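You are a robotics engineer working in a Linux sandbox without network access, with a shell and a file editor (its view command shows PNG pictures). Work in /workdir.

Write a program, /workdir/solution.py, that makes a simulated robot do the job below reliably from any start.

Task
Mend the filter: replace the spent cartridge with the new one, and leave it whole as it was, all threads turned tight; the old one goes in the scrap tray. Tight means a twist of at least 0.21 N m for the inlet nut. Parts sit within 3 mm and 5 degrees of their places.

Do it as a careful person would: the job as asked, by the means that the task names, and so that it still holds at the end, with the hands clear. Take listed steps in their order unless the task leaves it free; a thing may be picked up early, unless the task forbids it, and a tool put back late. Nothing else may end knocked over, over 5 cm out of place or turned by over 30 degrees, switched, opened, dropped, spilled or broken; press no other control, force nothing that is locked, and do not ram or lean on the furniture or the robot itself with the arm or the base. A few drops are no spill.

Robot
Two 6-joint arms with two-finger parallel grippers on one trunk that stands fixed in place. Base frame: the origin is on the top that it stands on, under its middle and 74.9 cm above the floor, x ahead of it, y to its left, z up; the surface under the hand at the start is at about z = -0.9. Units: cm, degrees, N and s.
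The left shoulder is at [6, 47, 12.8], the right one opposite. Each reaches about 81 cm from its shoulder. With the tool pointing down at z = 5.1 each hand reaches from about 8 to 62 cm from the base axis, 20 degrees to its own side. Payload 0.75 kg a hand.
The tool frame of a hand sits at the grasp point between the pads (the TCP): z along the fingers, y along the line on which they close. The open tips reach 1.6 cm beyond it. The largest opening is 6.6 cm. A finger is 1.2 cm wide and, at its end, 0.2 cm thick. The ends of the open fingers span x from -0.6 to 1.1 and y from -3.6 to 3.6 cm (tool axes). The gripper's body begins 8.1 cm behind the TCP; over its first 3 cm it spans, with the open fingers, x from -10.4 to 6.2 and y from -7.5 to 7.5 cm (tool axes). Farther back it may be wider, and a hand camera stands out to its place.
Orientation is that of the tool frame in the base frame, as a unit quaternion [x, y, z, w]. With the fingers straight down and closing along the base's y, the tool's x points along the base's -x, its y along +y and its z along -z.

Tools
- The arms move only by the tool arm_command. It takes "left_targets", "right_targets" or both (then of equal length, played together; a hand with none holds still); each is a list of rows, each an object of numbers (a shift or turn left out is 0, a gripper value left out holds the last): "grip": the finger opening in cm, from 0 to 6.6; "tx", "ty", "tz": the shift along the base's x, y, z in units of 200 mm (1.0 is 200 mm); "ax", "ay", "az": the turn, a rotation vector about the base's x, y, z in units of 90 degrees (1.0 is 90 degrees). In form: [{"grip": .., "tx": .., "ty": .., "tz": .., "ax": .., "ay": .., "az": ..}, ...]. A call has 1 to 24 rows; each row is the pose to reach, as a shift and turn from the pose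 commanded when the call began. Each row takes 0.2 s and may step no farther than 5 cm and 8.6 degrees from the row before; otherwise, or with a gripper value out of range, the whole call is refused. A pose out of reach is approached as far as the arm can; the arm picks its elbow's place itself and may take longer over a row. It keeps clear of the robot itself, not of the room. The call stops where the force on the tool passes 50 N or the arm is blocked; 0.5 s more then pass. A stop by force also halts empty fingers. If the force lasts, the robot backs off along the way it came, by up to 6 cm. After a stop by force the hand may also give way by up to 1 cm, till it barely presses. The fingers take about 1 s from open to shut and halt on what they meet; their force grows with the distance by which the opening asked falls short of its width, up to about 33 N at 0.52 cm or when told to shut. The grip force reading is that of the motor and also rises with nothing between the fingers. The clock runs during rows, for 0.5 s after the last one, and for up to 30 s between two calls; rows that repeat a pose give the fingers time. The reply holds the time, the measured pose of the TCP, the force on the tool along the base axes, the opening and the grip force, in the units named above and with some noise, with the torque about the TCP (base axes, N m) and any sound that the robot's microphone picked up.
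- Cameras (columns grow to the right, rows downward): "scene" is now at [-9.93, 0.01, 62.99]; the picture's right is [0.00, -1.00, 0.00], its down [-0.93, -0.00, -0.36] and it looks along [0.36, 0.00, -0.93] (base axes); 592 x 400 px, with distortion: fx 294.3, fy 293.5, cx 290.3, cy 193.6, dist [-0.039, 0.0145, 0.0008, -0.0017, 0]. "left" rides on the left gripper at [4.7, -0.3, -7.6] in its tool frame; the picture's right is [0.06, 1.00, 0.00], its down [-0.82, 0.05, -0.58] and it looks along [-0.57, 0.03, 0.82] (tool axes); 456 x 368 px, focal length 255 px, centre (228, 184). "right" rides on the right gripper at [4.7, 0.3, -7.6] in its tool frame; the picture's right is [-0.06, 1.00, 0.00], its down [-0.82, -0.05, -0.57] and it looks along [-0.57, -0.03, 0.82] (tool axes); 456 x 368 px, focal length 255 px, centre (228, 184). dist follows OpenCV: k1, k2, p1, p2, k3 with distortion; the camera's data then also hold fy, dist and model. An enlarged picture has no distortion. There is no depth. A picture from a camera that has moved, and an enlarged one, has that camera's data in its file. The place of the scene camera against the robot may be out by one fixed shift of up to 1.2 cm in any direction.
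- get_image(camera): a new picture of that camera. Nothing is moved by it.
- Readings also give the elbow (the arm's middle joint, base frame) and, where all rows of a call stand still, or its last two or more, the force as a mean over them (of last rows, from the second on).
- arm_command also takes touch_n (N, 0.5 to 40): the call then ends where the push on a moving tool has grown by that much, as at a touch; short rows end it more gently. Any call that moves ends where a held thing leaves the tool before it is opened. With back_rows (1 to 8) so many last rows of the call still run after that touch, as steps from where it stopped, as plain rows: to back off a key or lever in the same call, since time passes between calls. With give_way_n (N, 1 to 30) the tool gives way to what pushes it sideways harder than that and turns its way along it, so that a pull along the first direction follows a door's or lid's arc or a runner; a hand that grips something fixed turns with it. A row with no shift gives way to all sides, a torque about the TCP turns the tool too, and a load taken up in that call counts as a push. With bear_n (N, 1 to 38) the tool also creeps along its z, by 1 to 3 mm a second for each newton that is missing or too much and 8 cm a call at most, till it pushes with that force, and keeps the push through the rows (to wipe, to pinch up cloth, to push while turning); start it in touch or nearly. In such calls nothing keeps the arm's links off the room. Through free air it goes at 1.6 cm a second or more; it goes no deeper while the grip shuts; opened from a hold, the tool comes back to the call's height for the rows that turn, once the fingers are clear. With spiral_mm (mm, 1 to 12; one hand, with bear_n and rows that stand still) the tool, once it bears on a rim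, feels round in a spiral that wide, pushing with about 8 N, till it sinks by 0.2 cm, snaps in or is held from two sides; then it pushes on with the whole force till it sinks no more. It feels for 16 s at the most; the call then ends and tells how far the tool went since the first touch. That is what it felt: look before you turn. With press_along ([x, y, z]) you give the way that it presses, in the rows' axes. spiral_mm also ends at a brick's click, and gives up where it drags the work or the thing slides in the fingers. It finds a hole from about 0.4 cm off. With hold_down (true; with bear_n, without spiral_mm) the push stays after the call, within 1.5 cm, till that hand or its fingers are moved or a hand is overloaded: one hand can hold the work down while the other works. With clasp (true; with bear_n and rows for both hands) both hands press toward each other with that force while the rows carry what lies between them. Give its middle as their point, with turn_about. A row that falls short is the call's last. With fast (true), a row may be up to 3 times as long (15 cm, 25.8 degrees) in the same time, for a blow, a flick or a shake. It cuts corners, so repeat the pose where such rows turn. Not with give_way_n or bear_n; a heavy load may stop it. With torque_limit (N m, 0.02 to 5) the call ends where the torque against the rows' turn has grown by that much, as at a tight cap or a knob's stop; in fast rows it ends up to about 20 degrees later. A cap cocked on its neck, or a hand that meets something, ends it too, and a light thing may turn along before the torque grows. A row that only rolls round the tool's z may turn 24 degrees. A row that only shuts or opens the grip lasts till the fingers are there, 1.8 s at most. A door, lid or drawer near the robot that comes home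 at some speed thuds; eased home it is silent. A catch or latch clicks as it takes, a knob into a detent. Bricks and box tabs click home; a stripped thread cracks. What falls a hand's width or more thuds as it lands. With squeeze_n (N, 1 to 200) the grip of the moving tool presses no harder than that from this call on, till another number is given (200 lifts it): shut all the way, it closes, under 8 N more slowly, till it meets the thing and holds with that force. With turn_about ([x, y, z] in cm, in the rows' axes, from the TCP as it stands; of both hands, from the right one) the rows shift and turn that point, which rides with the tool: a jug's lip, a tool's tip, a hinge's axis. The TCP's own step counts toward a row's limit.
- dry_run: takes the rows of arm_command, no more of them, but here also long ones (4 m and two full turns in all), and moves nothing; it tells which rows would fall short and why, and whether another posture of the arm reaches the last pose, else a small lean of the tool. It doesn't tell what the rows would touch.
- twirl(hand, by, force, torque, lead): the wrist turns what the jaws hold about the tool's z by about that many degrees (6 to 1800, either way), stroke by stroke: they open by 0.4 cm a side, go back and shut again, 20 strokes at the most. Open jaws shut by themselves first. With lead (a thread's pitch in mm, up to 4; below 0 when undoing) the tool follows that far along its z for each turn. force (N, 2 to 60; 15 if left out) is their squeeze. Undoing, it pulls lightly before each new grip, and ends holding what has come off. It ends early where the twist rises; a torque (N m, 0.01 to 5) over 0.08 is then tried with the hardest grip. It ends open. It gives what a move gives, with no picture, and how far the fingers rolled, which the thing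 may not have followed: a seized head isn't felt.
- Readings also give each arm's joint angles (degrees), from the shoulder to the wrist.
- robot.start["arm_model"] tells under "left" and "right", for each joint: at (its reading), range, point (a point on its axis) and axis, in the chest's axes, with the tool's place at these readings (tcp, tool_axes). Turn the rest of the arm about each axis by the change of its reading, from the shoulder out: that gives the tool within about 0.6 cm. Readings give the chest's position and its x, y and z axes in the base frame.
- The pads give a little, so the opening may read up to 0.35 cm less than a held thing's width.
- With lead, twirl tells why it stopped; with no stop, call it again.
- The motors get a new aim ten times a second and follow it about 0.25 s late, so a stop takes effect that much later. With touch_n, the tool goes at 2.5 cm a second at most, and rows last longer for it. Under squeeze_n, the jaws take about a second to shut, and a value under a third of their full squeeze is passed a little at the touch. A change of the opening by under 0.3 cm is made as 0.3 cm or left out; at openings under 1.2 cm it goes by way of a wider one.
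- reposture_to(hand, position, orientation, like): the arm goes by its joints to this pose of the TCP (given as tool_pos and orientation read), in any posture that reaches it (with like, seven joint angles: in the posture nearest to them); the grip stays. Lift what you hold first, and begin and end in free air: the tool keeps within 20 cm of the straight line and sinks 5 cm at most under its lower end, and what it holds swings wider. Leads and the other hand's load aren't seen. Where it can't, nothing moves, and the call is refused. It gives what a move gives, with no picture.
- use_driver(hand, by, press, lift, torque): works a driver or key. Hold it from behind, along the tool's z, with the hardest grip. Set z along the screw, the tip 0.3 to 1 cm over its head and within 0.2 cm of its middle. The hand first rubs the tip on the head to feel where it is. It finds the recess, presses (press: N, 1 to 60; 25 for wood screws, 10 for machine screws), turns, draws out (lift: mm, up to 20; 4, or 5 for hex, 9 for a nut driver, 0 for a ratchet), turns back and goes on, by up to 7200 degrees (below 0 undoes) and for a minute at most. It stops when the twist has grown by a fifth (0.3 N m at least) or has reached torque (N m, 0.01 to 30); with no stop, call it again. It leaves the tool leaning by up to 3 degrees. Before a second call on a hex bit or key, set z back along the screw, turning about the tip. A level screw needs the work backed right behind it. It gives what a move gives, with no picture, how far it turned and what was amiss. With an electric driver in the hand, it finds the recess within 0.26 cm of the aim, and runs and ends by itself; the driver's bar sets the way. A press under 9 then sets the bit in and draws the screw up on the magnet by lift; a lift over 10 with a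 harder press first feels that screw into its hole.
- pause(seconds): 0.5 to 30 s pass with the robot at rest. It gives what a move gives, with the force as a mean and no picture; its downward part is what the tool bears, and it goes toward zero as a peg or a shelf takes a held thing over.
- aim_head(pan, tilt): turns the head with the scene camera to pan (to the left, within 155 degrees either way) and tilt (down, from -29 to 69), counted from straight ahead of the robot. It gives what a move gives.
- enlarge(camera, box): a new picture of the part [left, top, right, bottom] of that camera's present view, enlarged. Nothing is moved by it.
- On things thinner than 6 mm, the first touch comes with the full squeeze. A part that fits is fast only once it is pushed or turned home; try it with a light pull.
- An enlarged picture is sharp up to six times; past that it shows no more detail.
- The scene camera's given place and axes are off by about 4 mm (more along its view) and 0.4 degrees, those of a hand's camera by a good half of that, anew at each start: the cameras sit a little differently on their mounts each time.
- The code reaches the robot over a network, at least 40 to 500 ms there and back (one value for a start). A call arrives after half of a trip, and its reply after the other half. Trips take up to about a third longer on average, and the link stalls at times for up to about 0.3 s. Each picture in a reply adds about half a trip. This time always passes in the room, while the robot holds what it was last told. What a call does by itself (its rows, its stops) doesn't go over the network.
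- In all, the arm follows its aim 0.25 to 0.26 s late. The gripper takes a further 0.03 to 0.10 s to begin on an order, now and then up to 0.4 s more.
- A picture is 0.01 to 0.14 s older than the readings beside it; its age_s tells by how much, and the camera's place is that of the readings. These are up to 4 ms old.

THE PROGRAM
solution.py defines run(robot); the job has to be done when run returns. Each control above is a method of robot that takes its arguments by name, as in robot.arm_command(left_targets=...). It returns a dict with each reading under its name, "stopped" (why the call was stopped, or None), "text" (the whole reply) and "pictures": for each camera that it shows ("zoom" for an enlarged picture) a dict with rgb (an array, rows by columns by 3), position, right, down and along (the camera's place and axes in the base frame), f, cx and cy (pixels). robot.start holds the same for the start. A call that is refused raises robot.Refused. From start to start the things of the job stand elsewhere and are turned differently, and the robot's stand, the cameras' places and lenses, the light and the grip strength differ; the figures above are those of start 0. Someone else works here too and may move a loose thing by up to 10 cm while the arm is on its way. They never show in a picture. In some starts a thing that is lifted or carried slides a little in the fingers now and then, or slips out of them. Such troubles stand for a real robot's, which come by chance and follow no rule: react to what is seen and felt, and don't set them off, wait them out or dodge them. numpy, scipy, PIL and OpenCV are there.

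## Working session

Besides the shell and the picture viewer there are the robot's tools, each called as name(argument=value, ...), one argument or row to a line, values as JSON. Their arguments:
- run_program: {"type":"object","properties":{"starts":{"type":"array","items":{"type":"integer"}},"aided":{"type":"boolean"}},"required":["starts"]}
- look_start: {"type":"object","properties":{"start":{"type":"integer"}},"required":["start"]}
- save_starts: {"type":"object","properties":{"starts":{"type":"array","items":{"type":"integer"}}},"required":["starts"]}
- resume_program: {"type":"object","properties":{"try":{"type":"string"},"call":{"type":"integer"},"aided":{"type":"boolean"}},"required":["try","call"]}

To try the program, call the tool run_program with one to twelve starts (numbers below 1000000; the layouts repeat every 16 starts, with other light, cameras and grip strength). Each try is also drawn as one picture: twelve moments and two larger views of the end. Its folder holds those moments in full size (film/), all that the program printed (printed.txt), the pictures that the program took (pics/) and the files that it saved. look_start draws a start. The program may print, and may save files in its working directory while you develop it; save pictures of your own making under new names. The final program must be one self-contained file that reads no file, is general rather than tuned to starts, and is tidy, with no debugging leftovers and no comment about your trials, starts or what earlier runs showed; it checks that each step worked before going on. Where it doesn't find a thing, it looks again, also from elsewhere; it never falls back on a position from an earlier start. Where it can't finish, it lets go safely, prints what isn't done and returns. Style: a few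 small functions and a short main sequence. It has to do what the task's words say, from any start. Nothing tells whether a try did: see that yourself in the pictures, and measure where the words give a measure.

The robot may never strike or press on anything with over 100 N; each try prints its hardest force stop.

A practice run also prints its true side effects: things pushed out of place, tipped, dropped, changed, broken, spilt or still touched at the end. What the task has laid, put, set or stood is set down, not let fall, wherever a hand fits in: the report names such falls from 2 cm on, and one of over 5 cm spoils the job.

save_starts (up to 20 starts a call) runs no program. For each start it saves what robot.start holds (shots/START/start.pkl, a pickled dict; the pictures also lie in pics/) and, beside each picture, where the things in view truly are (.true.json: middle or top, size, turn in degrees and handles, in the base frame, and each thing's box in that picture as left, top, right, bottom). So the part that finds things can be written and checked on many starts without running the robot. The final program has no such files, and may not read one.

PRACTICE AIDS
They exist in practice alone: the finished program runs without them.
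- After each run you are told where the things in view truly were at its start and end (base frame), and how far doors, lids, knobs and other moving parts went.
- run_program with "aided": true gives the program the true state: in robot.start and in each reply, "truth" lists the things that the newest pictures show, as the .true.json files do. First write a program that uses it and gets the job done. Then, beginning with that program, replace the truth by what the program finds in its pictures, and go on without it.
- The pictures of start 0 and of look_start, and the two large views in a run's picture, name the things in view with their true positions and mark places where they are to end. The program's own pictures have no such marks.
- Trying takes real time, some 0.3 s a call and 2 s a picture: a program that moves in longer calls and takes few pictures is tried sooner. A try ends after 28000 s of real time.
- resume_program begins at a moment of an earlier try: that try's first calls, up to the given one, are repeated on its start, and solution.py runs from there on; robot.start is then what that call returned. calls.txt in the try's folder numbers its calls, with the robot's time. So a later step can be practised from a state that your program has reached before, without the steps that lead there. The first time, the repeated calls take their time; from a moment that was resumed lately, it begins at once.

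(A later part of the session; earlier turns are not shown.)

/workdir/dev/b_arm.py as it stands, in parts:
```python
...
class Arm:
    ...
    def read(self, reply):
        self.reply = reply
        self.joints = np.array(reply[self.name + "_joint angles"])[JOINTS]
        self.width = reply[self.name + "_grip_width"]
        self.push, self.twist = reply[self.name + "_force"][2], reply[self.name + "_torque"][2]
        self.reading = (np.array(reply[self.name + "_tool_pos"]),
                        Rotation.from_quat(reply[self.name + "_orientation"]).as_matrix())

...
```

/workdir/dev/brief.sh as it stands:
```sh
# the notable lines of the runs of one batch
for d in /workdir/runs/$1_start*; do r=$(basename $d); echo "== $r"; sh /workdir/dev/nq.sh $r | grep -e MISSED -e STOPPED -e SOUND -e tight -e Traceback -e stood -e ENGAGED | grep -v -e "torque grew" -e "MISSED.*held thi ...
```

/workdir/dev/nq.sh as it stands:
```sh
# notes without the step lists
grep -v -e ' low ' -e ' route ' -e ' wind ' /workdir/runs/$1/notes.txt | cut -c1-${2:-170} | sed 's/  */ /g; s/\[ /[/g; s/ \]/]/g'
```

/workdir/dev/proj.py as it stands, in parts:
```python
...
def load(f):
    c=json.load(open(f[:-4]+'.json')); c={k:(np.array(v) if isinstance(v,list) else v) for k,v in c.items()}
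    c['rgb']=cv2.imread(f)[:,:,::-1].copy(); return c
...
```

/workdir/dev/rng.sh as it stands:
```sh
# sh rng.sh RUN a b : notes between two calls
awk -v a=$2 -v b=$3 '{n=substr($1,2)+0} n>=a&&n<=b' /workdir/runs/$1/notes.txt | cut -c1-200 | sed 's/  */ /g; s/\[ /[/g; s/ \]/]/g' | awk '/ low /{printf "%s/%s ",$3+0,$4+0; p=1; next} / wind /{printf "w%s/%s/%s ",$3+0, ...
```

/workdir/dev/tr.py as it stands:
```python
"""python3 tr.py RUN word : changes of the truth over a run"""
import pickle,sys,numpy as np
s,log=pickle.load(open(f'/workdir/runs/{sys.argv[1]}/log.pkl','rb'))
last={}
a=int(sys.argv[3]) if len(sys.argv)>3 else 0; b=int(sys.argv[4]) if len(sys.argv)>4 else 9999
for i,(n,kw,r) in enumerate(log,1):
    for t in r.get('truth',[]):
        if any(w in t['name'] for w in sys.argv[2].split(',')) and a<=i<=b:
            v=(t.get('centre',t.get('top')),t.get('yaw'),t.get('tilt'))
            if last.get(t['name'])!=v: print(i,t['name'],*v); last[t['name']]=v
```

run_program(
  starts=[192,193,194,195,196,197,198,199,200,201,202,203],
  aided=true,
)

```text
start 192: the program ran to its end; ended at 982 s after 582 calls; force stops 0; side effects: none; picture: runs/054_start192/film.png
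truly, at the start (base frame, cm): new cartridge middle [9.6, -3.0, 0.9], turned 155.0 degrees; filter housing middle [9.9, 11.0, 7.5], turned -100.0 degrees; inlet nut middle [9.9, 11.0, 13.3], turned -94.0 degrees; scrap top [1.1, -23.0, -0.5], turned -100.0 degrees
truly, at the end (base frame, cm): filter housing middle [10.0, 11.0, 7.5], turned -115.0 degrees; inlet nut middle [9.9, 11.0, 13.2], turned 54.0 degrees; spent cartridge middle [0.8, -22.4, 1.3], turned -130.0 degrees; scrap top [1.1, -22.8, -0.5], turned -99.0 degrees
The filter is mended.

start 193: the program ran to its end; ended at 942 s after 597 calls; force stops 0; side effects: none; picture: runs/054_start193/film.png
truly, at the start (base frame, cm): new cartridge middle [8.6, -9.6, 1.2], turned -152.0 degrees; filter housing middle [17.4, 9.0, 7.8], turned -94.0 degrees; inlet nut middle [17.4, 9.0, 13.7], turned 126.0 degrees; scrap top [12.1, -25.8, -0.2], turned -94.0 degrees; leaflet middle [44.8, 6.5, 13.4], turned -114.0 degrees; scrap tray middle [12.1, -25.8, 1.1], turned -94.0 degrees
truly, at the end (base frame, cm): filter housing middle [17.4, 9.0, 7.8], turned -11.0 degrees; inlet nut middle [17.4, 9.0, 13.4], turned -167.0 degrees; spent cartridge middle [11.8, -25.6, 1.6], turned -142.0 degrees; scrap top [12.1, -25.8, -0.2], turned -94.0 degrees; scrap tray middle [12.1, -25.8, 1.1], turned -94.0 degrees
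The filter is mended.

start 194: the program ran to its end; ended at 951 s after 528 calls; force stops 4, the hardest at 60 N; side effects: none; picture: runs/054_start194/film.png
truly, at the start (base frame, cm): new cartridge middle [9.3, -7.4, 1.3], turned -179.0 degrees; filter housing middle [12.4, 10.3, 8.2], turned -90.0 degrees; inlet nut middle [12.4, 10.3, 14.2], turned -90.0 degrees; scrap top [9.2, -24.6, -0.2], turned -90.0 degrees; leaflet middle [33.6, 14.0, 13.4], turned -75.0 degrees; scrap tray middle [9.2, -24.6, 1.2], turned -90.0 degrees
truly, at the end (base frame, cm): outlet screen middle [12.4, 10.4, 4.0], turned -90.0 degrees; new cartridge middle [12.4, 10.3, 6.4], turned 173.0 degrees; mineral bead cup middle [-5.5, 28.7, 0.4], turned -155.0 degrees; sediment pad middle [18.5, -3.5, 0.0], turned -94.0 degrees; inlet screen middle [18.6, -3.6, 1.1], turned -91.0 degrees; filter housing middle [8.1, 26.0, 4.1], turned -94.0 degrees; inlet nut middle [-1.9, 17.8, 0.7], turned -29.0 degrees; spent cartridge middle [8.9, -25.0, 1.7], turned -159.0 degrees; scrap top [9.3, -24.6, -0.2], turned -90.0 degrees; leaflet middle [33.6, 14.0, 13.4], turned -75.0 degrees; scrap tray middle [9.3, -24.6, 1.2], turned -90.0 degrees
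Stopped, as no hand can get at the pile of rings. Not done: pile of rings fitted to the filter; housing fitted to the filter; inlet nut fitted to the filter.

start 195: the program ran to its end; ended at 1308 s after 709 calls; force stops 0; side effects: none; picture: runs/054_start195/film.png
truly, at the start (base frame, cm): new cartridge middle [16.7, -8.2, 1.0], turned 142.0 degrees; filter housing middle [14.4, 8.7, 7.7], turned -99.0 degrees; inlet nut middle [14.4, 8.7, 13.5], turned 56.0 degrees; scrap top [5.8, -25.3, -0.5], turned -99.0 degrees; leaflet middle [44.2, 17.1, 11.6], turned -104.0 degrees; scrap tray middle [5.8, -25.3, 0.8], turned -99.0 degrees
truly, at the end (base frame, cm): filter housing middle [14.5, 8.7, 7.7], turned -97.0 degrees; inlet nut middle [14.4, 8.7, 13.4], turned 111.0 degrees; spent cartridge middle [6.4, -25.1, 1.3], turned -135.0 degrees; scrap top [5.8, -25.3, -0.5], turned -99.0 degrees; leaflet middle [44.2, 17.1, 11.6], turned -104.0 degrees; scrap tray middle [5.8, -25.3, 0.8], turned -99.0 degrees
The filter is mended.

start 196: the program ran to its end; ended at 1128 s after 621 calls; force stops 0; side effects: none; picture: runs/054_start196/film.png
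truly, at the start (base frame, cm): new cartridge middle [8.3, -9.4, 1.8], turned 59.0 degrees; filter housing middle [10.7, 9.0, 8.7], turned -96.0 degrees; inlet nut middle [10.7, 9.0, 14.9], turned -139.0 degrees; scrap top [4.3, -25.5, 0.4], turned -96.0 degrees; leaflet middle [35.3, -0.8, 13.3], turned -84.0 degrees; scrap tray middle [4.3, -25.5, 1.8], turned -96.0 degrees
truly, at the end (base frame, cm): filter housing middle [10.7, 9.0, 8.7], turned -100.0 degrees; inlet nut middle [10.7, 9.0, 14.6], turned 126.0 degrees; spent cartridge middle [4.3, -25.0, 2.2], turned -42.0 degrees; scrap top [4.3, -25.5, 0.4], turned -96.0 degrees; scrap tray middle [4.3, -25.5, 1.8], turned -96.0 degrees
The filter is mended.

start 197: the program ran to its end; ended at 1157 s after 605 calls; force stops 0; side effects: none; picture: runs/054_start197/film.png
truly, at the start (base frame, cm): new cartridge middle [27.8, 7.3, 0.9], turned -83.0 degrees; filter housing middle [19.8, 11.9, 7.6], turned -93.0 degrees; inlet nut middle [19.8, 11.9, 13.7], turned 64.0 degrees; scrap top [15.2, -22.9, -0.6], turned -93.0 degrees; leaflet middle [43.9, -2.3, 11.5], turned -89.0 degrees; scrap tray middle [15.2, -22.9, 0.7], turned -93.0 degrees
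truly, at the end (base frame, cm): new cartridge middle [19.7, 11.9, 5.8], turned -27.0 degrees; filter housing middle [19.8, 12.0, 7.6], turned -93.0 degrees; inlet nut middle [19.8, 11.9, 13.5], turned -47.0 degrees; spent cartridge middle [14.3, -22.7, 1.3], turned -141.0 degrees; scrap top [15.3, -22.7, -0.6], turned -93.0 degrees; scrap tray middle [15.3, -22.7, 0.7], turned -93.0 degrees
The filter is mended.

start 198: the program ran to its end; ended at 967 s after 606 calls; force stops 0; side effects: none; picture: runs/054_start198/film.png
truly, at the start (base frame, cm): new cartridge middle [12.8, -8.5, 1.2], turned -123.0 degrees; filter housing middle [12.6, 12.6, 8.2], turned -100.0 degrees; inlet nut middle [12.6, 12.6, 14.5], turned -37.0 degrees; scrap top [3.7, -21.4, -0.3], turned -100.0 degrees; leaflet middle [39.3, 14.1, 12.4], turned -118.0 degrees
truly, at the end (base frame, cm): filter housing middle [12.5, 12.6, 8.2], turned -101.0 degrees; inlet nut middle [12.6, 12.6, 14.2], turned -44.0 degrees; spent cartridge middle [3.9, -20.8, 1.6], turned -134.0 degrees; scrap top [3.7, -21.4, -0.3], turned -100.0 degrees; leaflet middle [39.3, 14.1, 12.4], turned -118.0 degrees; scrap tray middle [3.7, -21.4, 1.0], turned -100.0 degrees
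The filter is mended.

start 199: the program ran to its end; ended at 1112 s after 628 calls; force stops 0; side effects: none; picture: runs/054_start199/film.png
truly, at the start (base frame, cm): new cartridge middle [23.7, 7.1, 1.7], turned -136.0 degrees; filter housing middle [13.4, 8.3, 8.6], turned -78.0 degrees; inlet nut middle [13.4, 8.3, 14.6], turned 46.0 degrees; scrap top [22.2, -12.8, 0.3], turned -163.0 degrees; leaflet middle [45.1, 18.4, 13.7], turned -73.0 degrees; scrap tray middle [22.2, -12.8, 1.5], turned -163.0 degrees
truly, at the end (base frame, cm): new cartridge middle [13.3, 8.4, 6.8], turned 168.0 degrees; filter housing middle [13.3, 8.4, 8.6], turned -79.0 degrees; inlet nut middle [13.4, 8.3, 14.5], turned 9.0 degrees; spent cartridge middle [21.8, -12.3, 2.1], turned -95.0 degrees; scrap top [22.3, -12.6, 0.3], turned -163.0 degrees; leaflet middle [45.1, 18.4, 13.7], turned -73.0 degrees; scrap tray middle [22.3, -12.6, 1.5], turned -163.0 degrees
The filter is mended.

start 200: the program ran to its end; ended at 932 s after 568 calls; force stops 0; side effects: none; picture: runs/054_start200/film.png
truly, at the start (base frame, cm): new cartridge middle [17.5, 6.9, 1.8], turned -60.0 degrees; filter housing middle [13.8, -11.4, 8.8], turned 100.0 degrees; inlet nut middle [13.8, -11.4, 14.8], turned 40.0 degrees; scrap top [10.4, 23.6, 0.4], turned 100.0 degrees; scrap tray middle [10.4, 23.6, 1.7], turned 100.0 degrees
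truly, at the end (base frame, cm): filter housing middle [13.8, -11.3, 8.8], turned 100.0 degrees; inlet nut middle [13.8, -11.4, 14.7], turned -75.0 degrees; spent cartridge middle [10.3, 22.5, 2.2], turned 58.0 degrees; scrap top [10.4, 23.6, 0.4], turned 100.0 degrees; scrap tray middle [10.4, 23.6, 1.7], turned 100.0 degrees
The filter is mended.

start 201: the program ran to its end; ended at 1185 s after 629 calls; force stops 0; side effects: none; picture: runs/054_start201/film.png
truly, at the start (base frame, cm): new cartridge middle [5.6, -9.0, 0.9], turned -131.0 degrees; filter housing middle [8.6, 4.4, 7.5], turned -93.0 degrees; inlet nut middle [8.6, 4.4, 13.3], turned 14.0 degrees; scrap top [1.7, -23.3, -0.5], turned -102.0 degrees; leaflet middle [24.5, -1.5, 11.6], turned -100.0 degrees; scrap tray middle [1.7, -23.3, 0.7], turned -102.0 degrees
truly, at the end (base frame, cm): filter housing middle [8.6, 4.5, 7.5], turned -23.0 degrees; inlet nut middle [8.6, 4.4, 13.2], turned -50.0 degrees; spent cartridge middle [1.7, -22.0, 1.3], turned -34.0 degrees; scrap top [1.7, -23.3, -0.5], turned -102.0 degrees
The filter is mended.

start 202: the program ran to its end; ended at 1059 s after 656 calls; force stops 0; side effects: none; picture: runs/054_start202/film.png
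truly, at the start (base frame, cm): new cartridge middle [11.0, 4.1, 1.1], turned 127.0 degrees; filter housing middle [20.3, 10.6, 7.7], turned -96.0 degrees; inlet nut middle [20.3, 10.6, 13.4], turned 51.0 degrees; scrap top [7.6, -17.1, -0.2], turned 76.0 degrees; leaflet middle [39.9, -4.1, 12.5], turned -98.0 degrees; scrap tray middle [7.6, -17.1, 1.1], turned 76.0 degrees
truly, at the end (base frame, cm): filter housing middle [20.2, 10.6, 7.7], turned -21.0 degrees; inlet nut middle [20.3, 10.6, 13.3], turned -37.0 degrees; spent cartridge middle [7.3, -16.8, 1.5], turned -85.0 degrees; scrap top [7.6, -17.1, -0.2], turned 76.0 degrees
The filter is mended.

start 203: the program ran to its end; ended at 1121 s after 612 calls; force stops 0; side effects: none; picture: runs/054_start203/film.png
truly, at the start (base frame, cm): new cartridge middle [15.0, -9.3, 1.2], turned 27.0 degrees; filter housing middle [11.9, 10.8, 7.9], turned -85.0 degrees; inlet nut middle [11.9, 10.8, 13.8], turned 128.0 degrees; scrap top [12.2, -24.3, -0.2], turned -85.0 degrees; leaflet middle [35.8, 9.7, 12.8], turned -75.0 degrees; scrap tray middle [12.2, -24.3, 1.1], turned -85.0 degrees
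truly, at the end (base frame, cm): filter housing middle [12.0, 10.8, 7.9], turned -84.0 degrees; inlet nut middle [11.9, 10.8, 13.7], turned 162.0 degrees; spent cartridge middle [11.4, -24.6, 1.6], turned -151.0 degrees; scrap top [12.2, -24.1, -0.2], turned -85.0 degrees; scrap tray middle [12.2, -24.1, 1.1], turned -85.0 degrees; leaflet middle [35.8, 9.7, 12.8], turned -75.0 degrees
The filter is mended.
```

run_program(
  starts=[204,205,206,207,208,209,210,211,212,213,214,215],
  aided=true,
)

```text
start 204: the program ran to its end; ended at 1151 s after 758 calls; force stops 0; side effects: none; picture: runs/055_start204/film.png
truly, at the start (base frame, cm): new cartridge middle [-4.9, -14.2, 0.9], turned 50.0 degrees; filter housing middle [5.1, 9.0, 7.7], turned -93.0 degrees; inlet nut middle [5.1, 9.0, 13.5], turned -93.0 degrees; scrap top [0.4, -25.8, -0.5], turned -93.0 degrees; leaflet middle [24.5, 9.2, 12.8], turned -102.0 degrees; scrap tray middle [0.4, -25.8, 0.8], turned -93.0 degrees
truly, at the end (base frame, cm): filter housing middle [5.1, 9.0, 7.7], turned -99.0 degrees; inlet nut middle [5.1, 9.0, 13.5], turned -70.0 degrees; spent cartridge middle [0.5, -26.0, 1.3], turned -138.0 degrees; scrap top [0.4, -25.8, -0.5], turned -93.0 degrees; leaflet middle [24.5, 9.2, 12.8], turned -102.0 degrees
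The filter is mended.

start 205: the program ran to its end; ended at 987 s after 559 calls; force stops 0; side effects: none; picture: runs/055_start205/film.png
truly, at the start (base frame, cm): new cartridge middle [21.3, -5.0, 1.2], turned -69.0 degrees; filter housing middle [13.2, 5.4, 7.8], turned -102.0 degrees; inlet nut middle [13.2, 5.4, 13.5], turned -5.0 degrees; scrap top [2.9, -28.1, -0.1], turned -102.0 degrees; leaflet middle [45.1, -2.5, 12.3], turned -102.0 degrees; scrap tray middle [2.9, -28.1, 1.2], turned -102.0 degrees
truly, at the end (base frame, cm): filter housing middle [13.3, 5.4, 7.8], turned -105.0 degrees; inlet nut middle [13.2, 5.4, 13.5], turned -16.0 degrees; spent cartridge middle [2.6, -28.1, 1.6], turned -84.0 degrees; scrap top [2.9, -28.1, -0.1], turned -102.0 degrees; scrap tray middle [2.9, -28.1, 1.2], turned -102.0 degrees
The filter is mended.

start 206: the program ran to its end; ended at 1069 s after 571 calls; force stops 0; side effects: none; picture: runs/055_start206/film.png
truly, at the start (base frame, cm): new cartridge middle [18.6, 11.9, 1.0], turned 135.0 degrees; filter housing middle [12.1, -9.1, 7.7], turned 102.0 degrees; inlet nut middle [12.1, -9.1, 13.6], turned 7.0 degrees; scrap top [8.0, 25.8, -0.4], turned 102.0 degrees; scrap tray middle [8.0, 25.8, 1.0], turned 102.0 degrees
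truly, at the end (base frame, cm): filter housing middle [12.1, -9.1, 7.7], turned 167.0 degrees; inlet nut middle [12.1, -9.1, 13.5], turned 172.0 degrees; spent cartridge middle [7.6, 24.8, 1.4], turned 56.0 degrees; scrap top [8.0, 25.8, -0.4], turned 102.0 degrees; scrap tray middle [8.0, 25.8, 1.0], turned 102.0 degrees
The filter is mended.

start 207: the program ran to its end; ended at 1025 s after 605 calls; force stops 0; side effects: none; picture: runs/055_start207/film.png
truly, at the start (base frame, cm): new cartridge middle [24.9, 11.4, 1.3], turned 72.0 degrees; filter housing middle [14.9, 10.0, 8.0], turned -101.0 degrees; inlet nut middle [14.9, 10.0, 13.7], turned -101.0 degrees; scrap top [5.3, -23.8, -0.1], turned -101.0 degrees; leaflet middle [42.1, -2.1, 12.4], turned -114.0 degrees; scrap tray middle [5.3, -23.8, 1.2], turned -101.0 degrees
truly, at the end (base frame, cm): new cartridge middle [15.0, 10.0, 6.2], turned -2.0 degrees; filter housing middle [15.0, 10.0, 8.0], turned -102.0 degrees; inlet nut middle [14.9, 10.0, 13.7], turned -67.0 degrees; spent cartridge middle [4.8, -23.7, 1.7], turned -149.0 degrees; scrap top [5.4, -23.7, -0.1], turned -101.0 degrees; scrap tray middle [5.4, -23.7, 1.2], turned -101.0 degrees
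The filter is mended.

start 208: the program ran to its end; ended at 1157 s after 613 calls; force stops 0; side effects: none; picture: runs/055_start208/film.png
truly, at the start (base frame, cm): new cartridge middle [9.6, -3.0, 0.9], turned 155.0 degrees; filter housing middle [9.9, 11.0, 7.5], turned -100.0 degrees; inlet nut middle [9.9, 11.0, 13.3], turned -94.0 degrees; scrap top [1.1, -23.0, -0.5], turned -100.0 degrees
truly, at the end (base frame, cm): filter housing middle [10.0, 11.1, 7.5], turned -100.0 degrees; inlet nut middle [9.9, 11.0, 13.2], turned 64.0 degrees; spent cartridge middle [0.6, -22.6, 1.3], turned -132.0 degrees; scrap top [1.1, -23.0, -0.5], turned -100.0 degrees
The filter is mended.

start 209: the program ran to its end; ended at 1126 s after 645 calls; force stops 0; side effects: none; picture: runs/055_start209/film.png
truly, at the start (base frame, cm): new cartridge middle [8.6, -9.6, 1.2], turned -152.0 degrees; filter housing middle [17.4, 9.0, 7.8], turned -94.0 degrees; inlet nut middle [17.4, 9.0, 13.7], turned 126.0 degrees; scrap top [12.0, -25.8, -0.2], turned -94.0 degrees; leaflet middle [44.8, 6.5, 13.4], turned -114.0 degrees; scrap tray middle [12.0, -25.8, 1.1], turned -94.0 degrees
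truly, at the end (base frame, cm): filter housing middle [17.3, 8.9, 7.8], turned -95.0 degrees; inlet nut middle [17.4, 9.0, 13.4], turned -160.0 degrees; spent cartridge middle [11.9, -25.6, 1.6], turned -141.0 degrees; scrap top [12.0, -25.8, -0.2], turned -94.0 degrees; scrap tray middle [12.0, -25.8, 1.1], turned -94.0 degrees
The filter is mended.

start 210: the program ran to its end; ended at 1014 s after 603 calls; force stops 0; side effects: none; picture: runs/055_start210/film.png
truly, at the start (base frame, cm): new cartridge middle [9.3, -7.4, 1.3], turned -179.0 degrees; filter housing middle [12.4, 10.3, 8.2], turned -90.0 degrees; inlet nut middle [12.4, 10.3, 14.2], turned -90.0 degrees; scrap top [9.2, -24.6, -0.2], turned -90.0 degrees; leaflet middle [33.6, 14.0, 13.4], turned -75.0 degrees; scrap tray middle [9.2, -24.6, 1.2], turned -90.0 degrees
truly, at the end (base frame, cm): filter housing middle [12.4, 10.3, 8.2], turned -90.0 degrees; inlet nut middle [12.4, 10.3, 14.2], turned 142.0 degrees; spent cartridge middle [8.5, -24.8, 1.7], turned -166.0 degrees; scrap top [9.2, -24.6, -0.2], turned -90.0 degrees; leaflet middle [33.6, 14.0, 13.4], turned -75.0 degrees; scrap tray middle [9.2, -24.6, 1.2], turned -90.0 degrees
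The filter is mended.

start 211: the program ran to its end; ended at 958 s after 571 calls; force stops 0; side effects: none; picture: runs/055_start211/film.png
truly, at the start (base frame, cm): new cartridge middle [16.7, -8.2, 1.0], turned 142.0 degrees; filter housing middle [14.4, 8.7, 7.7], turned -99.0 degrees; inlet nut middle [14.4, 8.7, 13.5], turned 56.0 degrees; scrap top [5.8, -25.4, -0.5], turned -99.0 degrees; leaflet middle [44.2, 17.0, 11.6], turned -104.0 degrees; scrap tray middle [5.8, -25.4, 0.8], turned -99.0 degrees
truly, at the end (base frame, cm): filter housing middle [14.5, 8.6, 7.7], turned -100.0 degrees; inlet nut middle [14.4, 8.7, 13.4], turned 111.0 degrees; spent cartridge middle [6.0, -24.8, 1.3], turned -135.0 degrees; scrap top [5.8, -25.3, -0.5], turned -99.0 degrees; leaflet middle [44.2, 17.0, 11.6], turned -104.0 degrees; scrap tray middle [5.8, -25.3, 0.8], turned -99.0 degrees
The filter is mended.

start 212: the program ran to its end; ended at 1340 s after 635 calls; force stops 0; side effects: none; picture: runs/055_start212/film.png
truly, at the start (base frame, cm): new cartridge middle [8.3, -9.4, 1.8], turned 59.0 degrees; filter housing middle [10.7, 9.0, 8.7], turned -96.0 degrees; inlet nut middle [10.7, 9.0, 14.9], turned -139.0 degrees; scrap top [4.3, -25.5, 0.4], turned -96.0 degrees; leaflet middle [35.3, -0.8, 13.3], turned -84.0 degrees; scrap tray middle [4.3, -25.5, 1.8], turned -96.0 degrees
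truly, at the end (base frame, cm): filter housing middle [10.7, 9.0, 8.7], turned -68.0 degrees; inlet nut middle [10.7, 9.0, 14.6], turned 121.0 degrees; spent cartridge middle [4.4, -24.6, 2.2], turned -131.0 degrees; scrap top [4.3, -25.5, 0.4], turned -96.0 degrees; scrap tray middle [4.3, -25.5, 1.8], turned -96.0 degrees
The filter is mended.

start 213: the program ran to its end; ended at 1021 s after 579 calls; force stops 0; side effects: none; picture: runs/055_start213/film.png
truly, at the start (base frame, cm): new cartridge middle [27.8, 7.3, 0.9], turned -83.0 degrees; filter housing middle [19.8, 11.9, 7.6], turned -93.0 degrees; inlet nut middle [19.8, 11.9, 13.7], turned 64.0 degrees; scrap top [15.2, -22.9, -0.6], turned -93.0 degrees; leaflet middle [43.9, -2.3, 11.5], turned -89.0 degrees; scrap tray middle [15.2, -22.9, 0.7], turned -93.0 degrees
truly, at the end (base frame, cm): new cartridge middle [19.8, 11.9, 5.8], turned -106.0 degrees; filter housing middle [19.8, 11.9, 7.6], turned -94.0 degrees; inlet nut middle [19.8, 11.9, 13.5], turned -48.0 degrees; spent cartridge middle [14.5, -22.8, 1.3], turned -142.0 degrees; scrap top [15.2, -22.9, -0.6], turned -93.0 degrees; scrap tray middle [15.2, -22.9, 0.7], turned -93.0 degrees
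The filter is mended.

start 214: the program ran to its end; ended at 1128 s after 566 calls; force stops 0; side effects: none; picture: runs/055_start214/film.png
truly, at the start (base frame, cm): new cartridge middle [12.8, -8.5, 1.2], turned -123.0 degrees; filter housing middle [12.6, 12.6, 8.2], turned -100.0 degrees; inlet nut middle [12.6, 12.6, 14.5], turned -37.0 degrees; scrap top [3.7, -21.4, -0.3], turned -100.0 degrees; leaflet middle [39.3, 14.1, 12.4], turned -118.0 degrees
truly, at the end (base frame, cm): filter housing middle [12.6, 12.6, 8.2], turned -104.0 degrees; inlet nut middle [12.6, 12.6, 14.2], turned -42.0 degrees; spent cartridge middle [4.3, -20.4, 1.6], turned -119.0 degrees; scrap top [3.7, -21.4, -0.3], turned -100.0 degrees; leaflet middle [39.3, 14.1, 12.4], turned -118.0 degrees; scrap tray middle [3.7, -21.4, 1.0], turned -100.0 degrees
The filter is mended.

start 215: the program ran to its end; ended at 1044 s after 652 calls; force stops 0; side effects: none; picture: runs/055_start215/film.png
truly, at the start (base frame, cm): new cartridge middle [23.7, 7.1, 1.7], turned -136.0 degrees; filter housing middle [13.4, 8.3, 8.6], turned -78.0 degrees; inlet nut middle [13.4, 8.3, 14.6], turned 46.0 degrees; scrap top [22.2, -12.8, 0.3], turned -163.0 degrees; leaflet middle [45.1, 18.4, 13.7], turned -73.0 degrees; scrap tray middle [22.2, -12.8, 1.5], turned -163.0 degrees
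truly, at the end (base frame, cm): new cartridge middle [13.4, 8.3, 6.8], turned 165.0 degrees; filter housing middle [13.4, 8.3, 8.6], turned -78.0 degrees; inlet nut middle [13.4, 8.3, 14.5], turned 0.0 degrees; spent cartridge middle [21.7, -12.4, 2.1], turned -95.0 degrees; scrap top [22.2, -12.8, 0.3], turned -163.0 degrees; leaflet middle [45.1, 18.4, 13.7], turned -73.0 degrees; scrap tray middle [22.2, -12.8, 1.5], turned -163.0 degrees
The filter is mended.
```

```bash
cd /workdir/dev; (sh brief.sh 054; sh brief.sh 055) | tr '\n' ' ' | sed 's/== 05._start/\n/g'
```

```text
192 [262] MISSED the new cartridge is not where it was [573] tight [0.57] 
193 [588] tight [0.35 0.36 0.29 0.25 0.2 0.12 0.23 0.3 0.42 0.55] 
194 [423] MISSED the pile of rings does not go down to its place [462] STOPPED  5 (left hand): the force on the tool passed its limit at 60 N (the readings are from after the stop) [462] MISSED the left hand did not get there ( 5 (left hand): the force on the tool passed its limit at 60 N (the readings are fro [480] STOPPED  5 (left hand): the force on the tool passed its limit at 55 N (the readings are from after the stop) [480] MISSED the left hand did not get there ( 5 (left hand): the force on the tool passed its limit at 55 N (the readings are fro [498] STOPPED  5 (left hand): the force on the tool passed its limit at 56 N (the readings are from after the stop) [498] MISSED the left hand did not get there ( 5 (left hand): the force on the tool passed its limit at 56 N (the readings are fro [516] STOPPED  5 (left hand): the force on the tool passed its limit at 55 N (the readings are from after the stop) 
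195 [700] tight [0.24 0.25 0.34 0.49] 
196 [476] NOT ENGAGED 0 [612] tight [0.47] 
197 [262] MISSED the new cartridge is not where it was [400] MISSED the housing slid in the fingers [596] tight [0.53] 
198 [431] MISSED the inlet nut is not where it was [597] tight [0.24 0.11 0.17 0.27 0.35 0.41 0.45] 
199 [619] tight [0.38 0.34 0.25 0.2 0.14 0.18 0.35 0.47] 
200 [559] tight [0.4 0.36 0.16 0.34 0.37 0.34 0.44 0.47] 
201 [458] MISSED the inlet nut is not where it was [620] tight [0.47] 
202 [234] MISSED the spent cartridge did not come to stand where it should [647] tight [0.24 0.23 0.14 0.18 0.32 0.43 0.5] 
203 [277] MISSED the new cartridge is not where it was [603] tight [0.41 0.34 0.28 0.32 0.37 0.58] 
204 [352] MISSED the new cartridge is not where it was [749] tight [0.51] 
205 [550] tight [0.45] 
206 [562] tight [0.3 0.24 0.11 0.19 0.24 0.36 0.51] 
207 [190] MISSED the pile of rings slid in the fingers [596] tight [0.17 0.29 0.39 0.54] 
208 [267] MISSED the new cartridge is not where it was [604] tight [0.26 0.24 0.09 0.17 0.3 0.37 0.42 0.48] 
209 [636] tight [0.52] 
210 [594] tight [0.3 0.51] 
211 [562] tight [0.2 0.16 0.3 0.46] 
212 [626] tight [0.39 0.38 0.33 0.27 0.25 0.15 0.2 0.27 0.39 0.45] 
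213 [570] tight [0.55] 
214 [557] tight [0.07 0.18 0.25 0.31 0.33 0.42 0.42 0.42 0.47] 
215 [643] tight [0.57] 
```

```bash
cd /workdir/dev; sh nq.sh 054_start194 140 | grep -e pile -e MISSED -e stood| grep -v -e "spot pile of rings 1.20.* 1\.[2-9].$" | head -70; python3 tr.py 054_start194 "bead" | awk '{printf "%s:%s%s%s/%s ",$1,$5,$6,$7,$9}'; echo;  python3 tr.py 054_start194 "sediment" | awk '{printf "%s:%s%s%s/%s ",$1,$4,$5,$6,$8}' | cut -c1-1500
```

```text
[181] plan pile of rings [3.54] left [11.97 9.83 9.93 0. 0. 0.] [-4. 28. 1.16 -30. 0. 0.] True
[183] look pile of rings [12.03 9.89 11.78] [0.07 0.06 0.06] 1.22
[185] grasp pile of rings [-0.02 0.08 0.01 0.11 -0.25 -0.11] 4.20 4.44
[187] in hand pile of rings [0.04 0.01 -0.19] [0.19 -0.29 0.] 1.40 [1.4] 4.20
[190] in hand pile of rings [0.01 -0.03 0.05] [-0.34 -0.09 -0.] 1.58 [1.44] 4.20
[196] down pile of rings [-0.14 -0.21 0.18 0.34 0.86 -0.31]
[200] look pile of rings [-4.17 27.75 3.13] [-0.05 -0.06 -0.01] 1.69
[206] LOCATED pile of rings [-4.75 27.15 2.96]
[336] plan pile of rings [8.31 0.05] left [-4.75 27.15 1.16 -15. 0. 0.] [11.97 9.83 9.93 0. 0. 0.] True
[338] look pile of rings [-4.15 27.73 3.11] [0.59 0.58 0.15] 1.65
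[340] grasp pile of rings [0.03 0.01 -0.03 0.41 -0.03 -0.09] 4.28 4.44
[342] in hand pile of rings [-0.01 -0.01 -0.14] [-0.11 0.02 -0.] 1.53 [1.09] 4.28
[345] in hand pile of rings [0.03 -0.06 1.88] [0.53 -8.43 0.62] 1.30 [0.07] 4.32
[365] thread pile of rings [-0.1 -0.01 -3. -0. 0.32 -0.02] 3.67
[370] thread pile of rings [-0.06 0.03 -0.58 -0.09 0.07 0.2] 3.69
[371] in hand pile of rings [0.05 -0.01 -0.01] [-0.52 -0.66 0.1] 1.29 [0.15] 4.32
[377] thread pile of rings [0.25 -0.05 -0.74 -0.33 0.45 -0.02] 3.57
[387] thread pile of rings [0.25 0.1 -1.86 0.01 0.25 0.09] 2.44
[393] thread pile of rings [0.21 0.05 -0.73 -0.38 0.39 -0.16] 2.31
[394] in hand pile of rings [-0.04 0.02 0.03] [-0.22 0.5 -0.08] 1.29 [0.17] 4.32
[403] thread pile of rings [0.23 0.03 -1.52 -0.62 -0.04 -0.26] 1.35
[407] thread pile of rings [0.2 0.03 -0.48 -0.74 0.14 -0.25] 1.47
[408] in hand pile of rings [0.08 -0.05 -0.41] [5.9 7. -0.31] 1.30 [0.99] 4.28
[423] MISSED the pile of rings does not go down to its place
[434] in hand pile of rings [0.03 0.08 0.63] [1.73 0.89 0.19] 1.36 [1.22] 4.24
[447] down pile of rings [-0.11 -0.07 -1.92 -0.31 0.06 -0.08]
[451] look pile of rings [17.93 -4.03 0.86] [0.03 0.04 -0.18] 1.62
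[455] plan pile of rings [12.21 3.95] left [17.93 -4.03 -0.94 0. 0. 0.] [11.97 9.83 9.93 0. 0. 0.] True
[457] look pile of rings [17.93 -4.03 0.86] [0. -0. 0.] 1.49
[462] MISSED the left hand did not get there (stopped in row 5 (left hand): the force on the tool passed its limit at 60 N (the readings are
[474] plan pile of rings [15.4 6.68] left [17.93 -4.03 -0.94 0. 0. 0.] [11.97 9.83 9.93 0. 0. 0.] True
[476] look pile of rings [17.92 -4.04 0.88] [-0.01 -0.01 0.02] 1.48
[480] MISSED the left hand did not get there (stopped in row 5 (left hand): the force on the tool passed its limit at 55 N (the readings are
[492] plan pile of rings [34.55 23.94] left [17.92 -4.04 -0.92 0. 0. 0.] [11.97 9.83 9.93 0. 0. 0.] True
[494] look pile of rings [17.93 -4.01 0.89] [0.01 0.03 0.01] 1.46
[498] MISSED the left hand did not get there (stopped in row 5 (left hand): the force on the tool passed its limit at 56 N (the readings are
[510] plan pile of rings [59.73 45.82] left [17.93 -4.01 -0.91 0. 0. 0.] [11.97 9.83 9.93 0. 0. 0.] True
[512] look pile of rings [17.92 -4.03 0.9] [-0. -0.02 0.02] 1.45
[516] MISSED the left hand did not get there (stopped in row 5 (left hand): the force on the tool passed its limit at 55 N (the readings are
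[528] plan pile of rings [inf inf] left [17.92 -4.03 -0.9 -150. 0. 0.] [-10. -18. 1.16 -150. 0. 0.] 
166:[12.4,10.4,9.2]/0 185:[12.5,10.4,9.2]/0 186:[12.5,10.3,11.7]/0 187:[12.5,10.3,11.7]/1 188:[12.5,10.3,17.5]/0 189:[-3.9,28.0,5.3]/0 191:[-4.0,28.0,1.3]/0 192:[-4.1,28.0,0.9]/0 193:[-4.0,28.0,0.6]/0 194:[-4.0,28.0,0.4]/0 195:[-4.1,27.8,0.4]/0 341:[-4.0,27.9,3.5]/0 343:[-5.6,28.7,0.5]/1 344:[-5.5,28.7,0.4]/0 
166:[12.4,10.4,10.8]/0 186:[12.4,10.3,13.3]/0 187:[12.4,10.3,13.3]/1 188:[12.5,10.3,19.1]/0 189:[-3.9,28.0,6.8]/0 191:[-4.1,28.0,2.8]/0 192:[-4.1,28.0,2.4]/0 193:[-4.0,28.0,2.2]/0 194:[-4.0,28.0,2.0]/0 195:[-4.1,27.8,2.0]/0 341:[-4.0,27.9,5.1]/0 343:[-4.0,27.8,4.9]/3 344:[11.7,14.3,16.7]/2 345:[11.7,14.3,16.8]/2 346:[12.3,10.2,17.4]/6 347:[12.2,10.3,17.4]/7 348:[12.2,10.3,17.4]/7 349:[12.2,10.3,17.6]/7 350:[12.2,10.4,17.4]/7 351:[12.2,10.4,17.5]/7 352:[12.3,10.3,17.5]/6 353:[12.2,10.3,17.6]/7 354:[12.1,10.4,17.2]/7 355:[12.1,10.3,16.9]/7 356:[12.1,10.4,16.6]/7 357:[12.1,10.4,16.3]/7 358:[12.1,10.4,16.0]/7 359:[12.1,10.3,15.7]/7 360:[12.1,10.4,15.4]/7 361:[12.1,10.4,15.1]/7 362:[12.1,10.3,14.9]/7 363:[12.1,10.3,14.6]/7 364:[12.1,10.3,14.6]/6 366:[12.1,10.4,15.1]/6 367:[12.1,10.4,14.8]/6 368:[12.1,10.4,14.7]/6 369:[12.1,10.4,14.6]/6 372:[12.1,10.4,15.1]/6 373:[12.3,10.2,15.0]/7 374:[12.3,10.2,14.8]/7 375:[12.3,10.2,14.5]/7 376:[12.4,10.2,14.5]/7 377:[12.4,10.2,14.4]/7 378:[12.3,10.2,15.0]/7 379:[12.4,10.4,14.8]/7 380:[12.4,10.4,14.5]/7 381:[12.4,10.4,14.4]/7 382:[12.4,10.4,14.2]/7 383:[12.4,10.4,14.0]/7 384:[12.4,10.4,13.6]/7 385:[12.4,10.4,13.3]/7 388:[12.4,10.4,13.7]/7 389:[12.4,10.3,13.7]/6 390:[12.4,10.3,13.5]/6 391:[12.4,10.3,13.3]/6 392:[12.4,10.3,13.2]/6 395:[12.4,10.4,13.6]/6 396:[12.4,10.3,13.6]/5 397:[12.4,10.3,13.3]/5 398:[12.4,10.3,13.1]/5 399:[12.4,10.3,12.9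]/5 400:[12.4,10.3,12.4]/5 402:[12.4,10.3,12.3]/5 404:[12.4,10.3,12.6]/5 405:[12.4,10.3,12.5]/5 406:[12.4,10.
```

```bash
cd /workdir/dev; sh rng.sh 054_start202 222 235 | grep -v -e view -e route| cut -c1-300; python3 tr.py 054_start202 "spent,scrap tray" 222 236| tr '\n' ';'
```

```text
[225] in hand spent cartridge [-0.1 -0.1 -0.01] [-0.4 -0.22 0.18] 0.81 [1.34] 4.06
1.2/-0.78 1/-0.69 1.4/-0.4 2.5/-0.19 2.5/0.12 3.1/0.16 2.4/0.3 
[234] MISSED the spent cartridge did not come to stand where it should
222 spent cartridge [20.3, 10.6, 9.0] -96.0 0;222 scrap tray [7.6, -17.1, 1.1] 76.0 0;223 spent cartridge [20.4, 10.5, 17.6] -96.0 0;224 spent cartridge [8.1, -16.9, 6.3] -115.0 1;226 spent cartridge [8.1, -16.6, 4.9] -115.0 1;227 spent cartridge [8.1, -16.7, 4.9] -115.0 1;228 spent cartridge [8.1, -16.6, 4.6] -115.0 1;229 spent cartridge [8.1, -16.7, 4.6] -115.0 0;230 spent cartridge [8.1, -16.8, 4.5] -115.0 0;232 spent cartridge [8.1, -16.8, 4.3] -115.0 0;233 spent cartridge [8.1, -16.9, 4.1] -115.0 1;235 spent cartridge [8.1, -16.7, 8.0] -115.0 1;236 spent cartridge [21.4, 25.2, 26.3] -83.0 15;
```

```bash
cd /workdir/runs; python3 - <<'EOF'
import glob,re,pickle,numpy as np
np.set_printoptions(precision=2,suppress=True,linewidth=200)
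E=[];order={};low=[];seat=[];slides=[];rod=[]
for d in sorted(glob.glob('0[345]*_start*')):
    if int(d[:3])<39: continue
    try: L=open(d+'/notes.txt').read().split('\n')
    except: continue
    ch=[l for l in L if '] chart' in l]
    if len(ch)<2: continue
    m=re.match(r'\[\d+\] chart (\S+) \[[^\]]*\] (\S+)',ch[-1]); sc,tb=float(m[1]),float(m[2])
    for i,l in enumerate(L):
        m=re.match(r'\[\d+\] look pile of rings \[([^\]]*)\]',l)
        if m:
            z=float(m[1].split()[2])
            if z<8: E.append(z-tb-3.9*sc)
            else: rod.append(z-tb-12.2*sc)
        m=re.match(r'\[\d+\] in hand pile of rings \[([^\]]*)\] \[[^\]]*\] \S+ \[([^\]]*)\]',l)
        if m: low.append(float(m[2])); slides.append(float(m[1].split()[2]))
    k=int(d.split('start')[1])%16
    if k not in order:
        s,log=pickle.load(open(d+'/log.pkl','rb')); f={}
        for n,kw,r in log:
            for t in r.get('truth',[]):
                if t['name'] in('mineral bead cup','sediment pad','inlet screen') and 'centre' in t: f[t['name']]=t['centre'][2]
            if len(f)==3: break
            f={}
        order[k]=''.join(n[0] for n in sorted(f,key=f.get))
print(order)
for a in (E,rod,low,slides):
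    a=np.sort(a); print(len(a),a[:22],a[-14:])
EOF
```

```text
{2: 'msi', 6: 'msi', 13: 'msi', 15: 'msi', 0: 'msi', 1: 'msi', 4: 'msi', 5: 'msi', 7: 'msi', 8: 'msi', 9: 'msi', 10: 'msi', 11: 'msi', 12: 'msi', 14: 'msi', 3: 'msi'}
186 [-2.11 -2.11 -2.09 -2.08 -2.07 -0.9  -0.38 -0.38 -0.37 -0.37 -0.35 -0.35 -0.34 -0.34 -0.34 -0.33 -0.32 -0.32 -0.32 -0.31 -0.29 -0.29] [0.15 0.15 0.15 0.16 0.16 0.16 0.17 0.17 0.17 0.17 0.18 0.19 0.21 0.22]
184 [-0.84 -0.31 -0.29 -0.29 -0.29 -0.28 -0.28 -0.27 -0.27 -0.27 -0.26 -0.26 -0.25 -0.25 -0.25 -0.23 -0.22 -0.22 -0.22 -0.21 -0.21 -0.21] [0.09 0.09 0.1  0.1  0.11 0.11 0.12 0.13 0.14 0.14 0.15 0.15 0.15 0.19]
374 [0.07 0.12 0.15 0.17 0.23 0.4  0.48 0.73 0.76 0.79 0.8  0.81 0.82 0.82 0.85 0.86 0.88 0.89 0.89 0.89 0.9  0.9 ] [1.52 1.53 1.6  1.61 1.68 1.69 1.71 1.72 1.73 1.79 1.81 1.84 1.84 1.9 ]
374 [-0.41 -0.27 -0.27 -0.26 -0.25 -0.25 -0.24 -0.24 -0.23 -0.22 -0.22 -0.22 -0.21 -0.21 -0.21 -0.21 -0.21 -0.21 -0.21 -0.21 -0.2  -0.2 ] [0.09 0.09 0.1  0.18 0.3  0.63 0.73 0.94 0.96 1.06 1.1  1.7  1.71 1.88]
```

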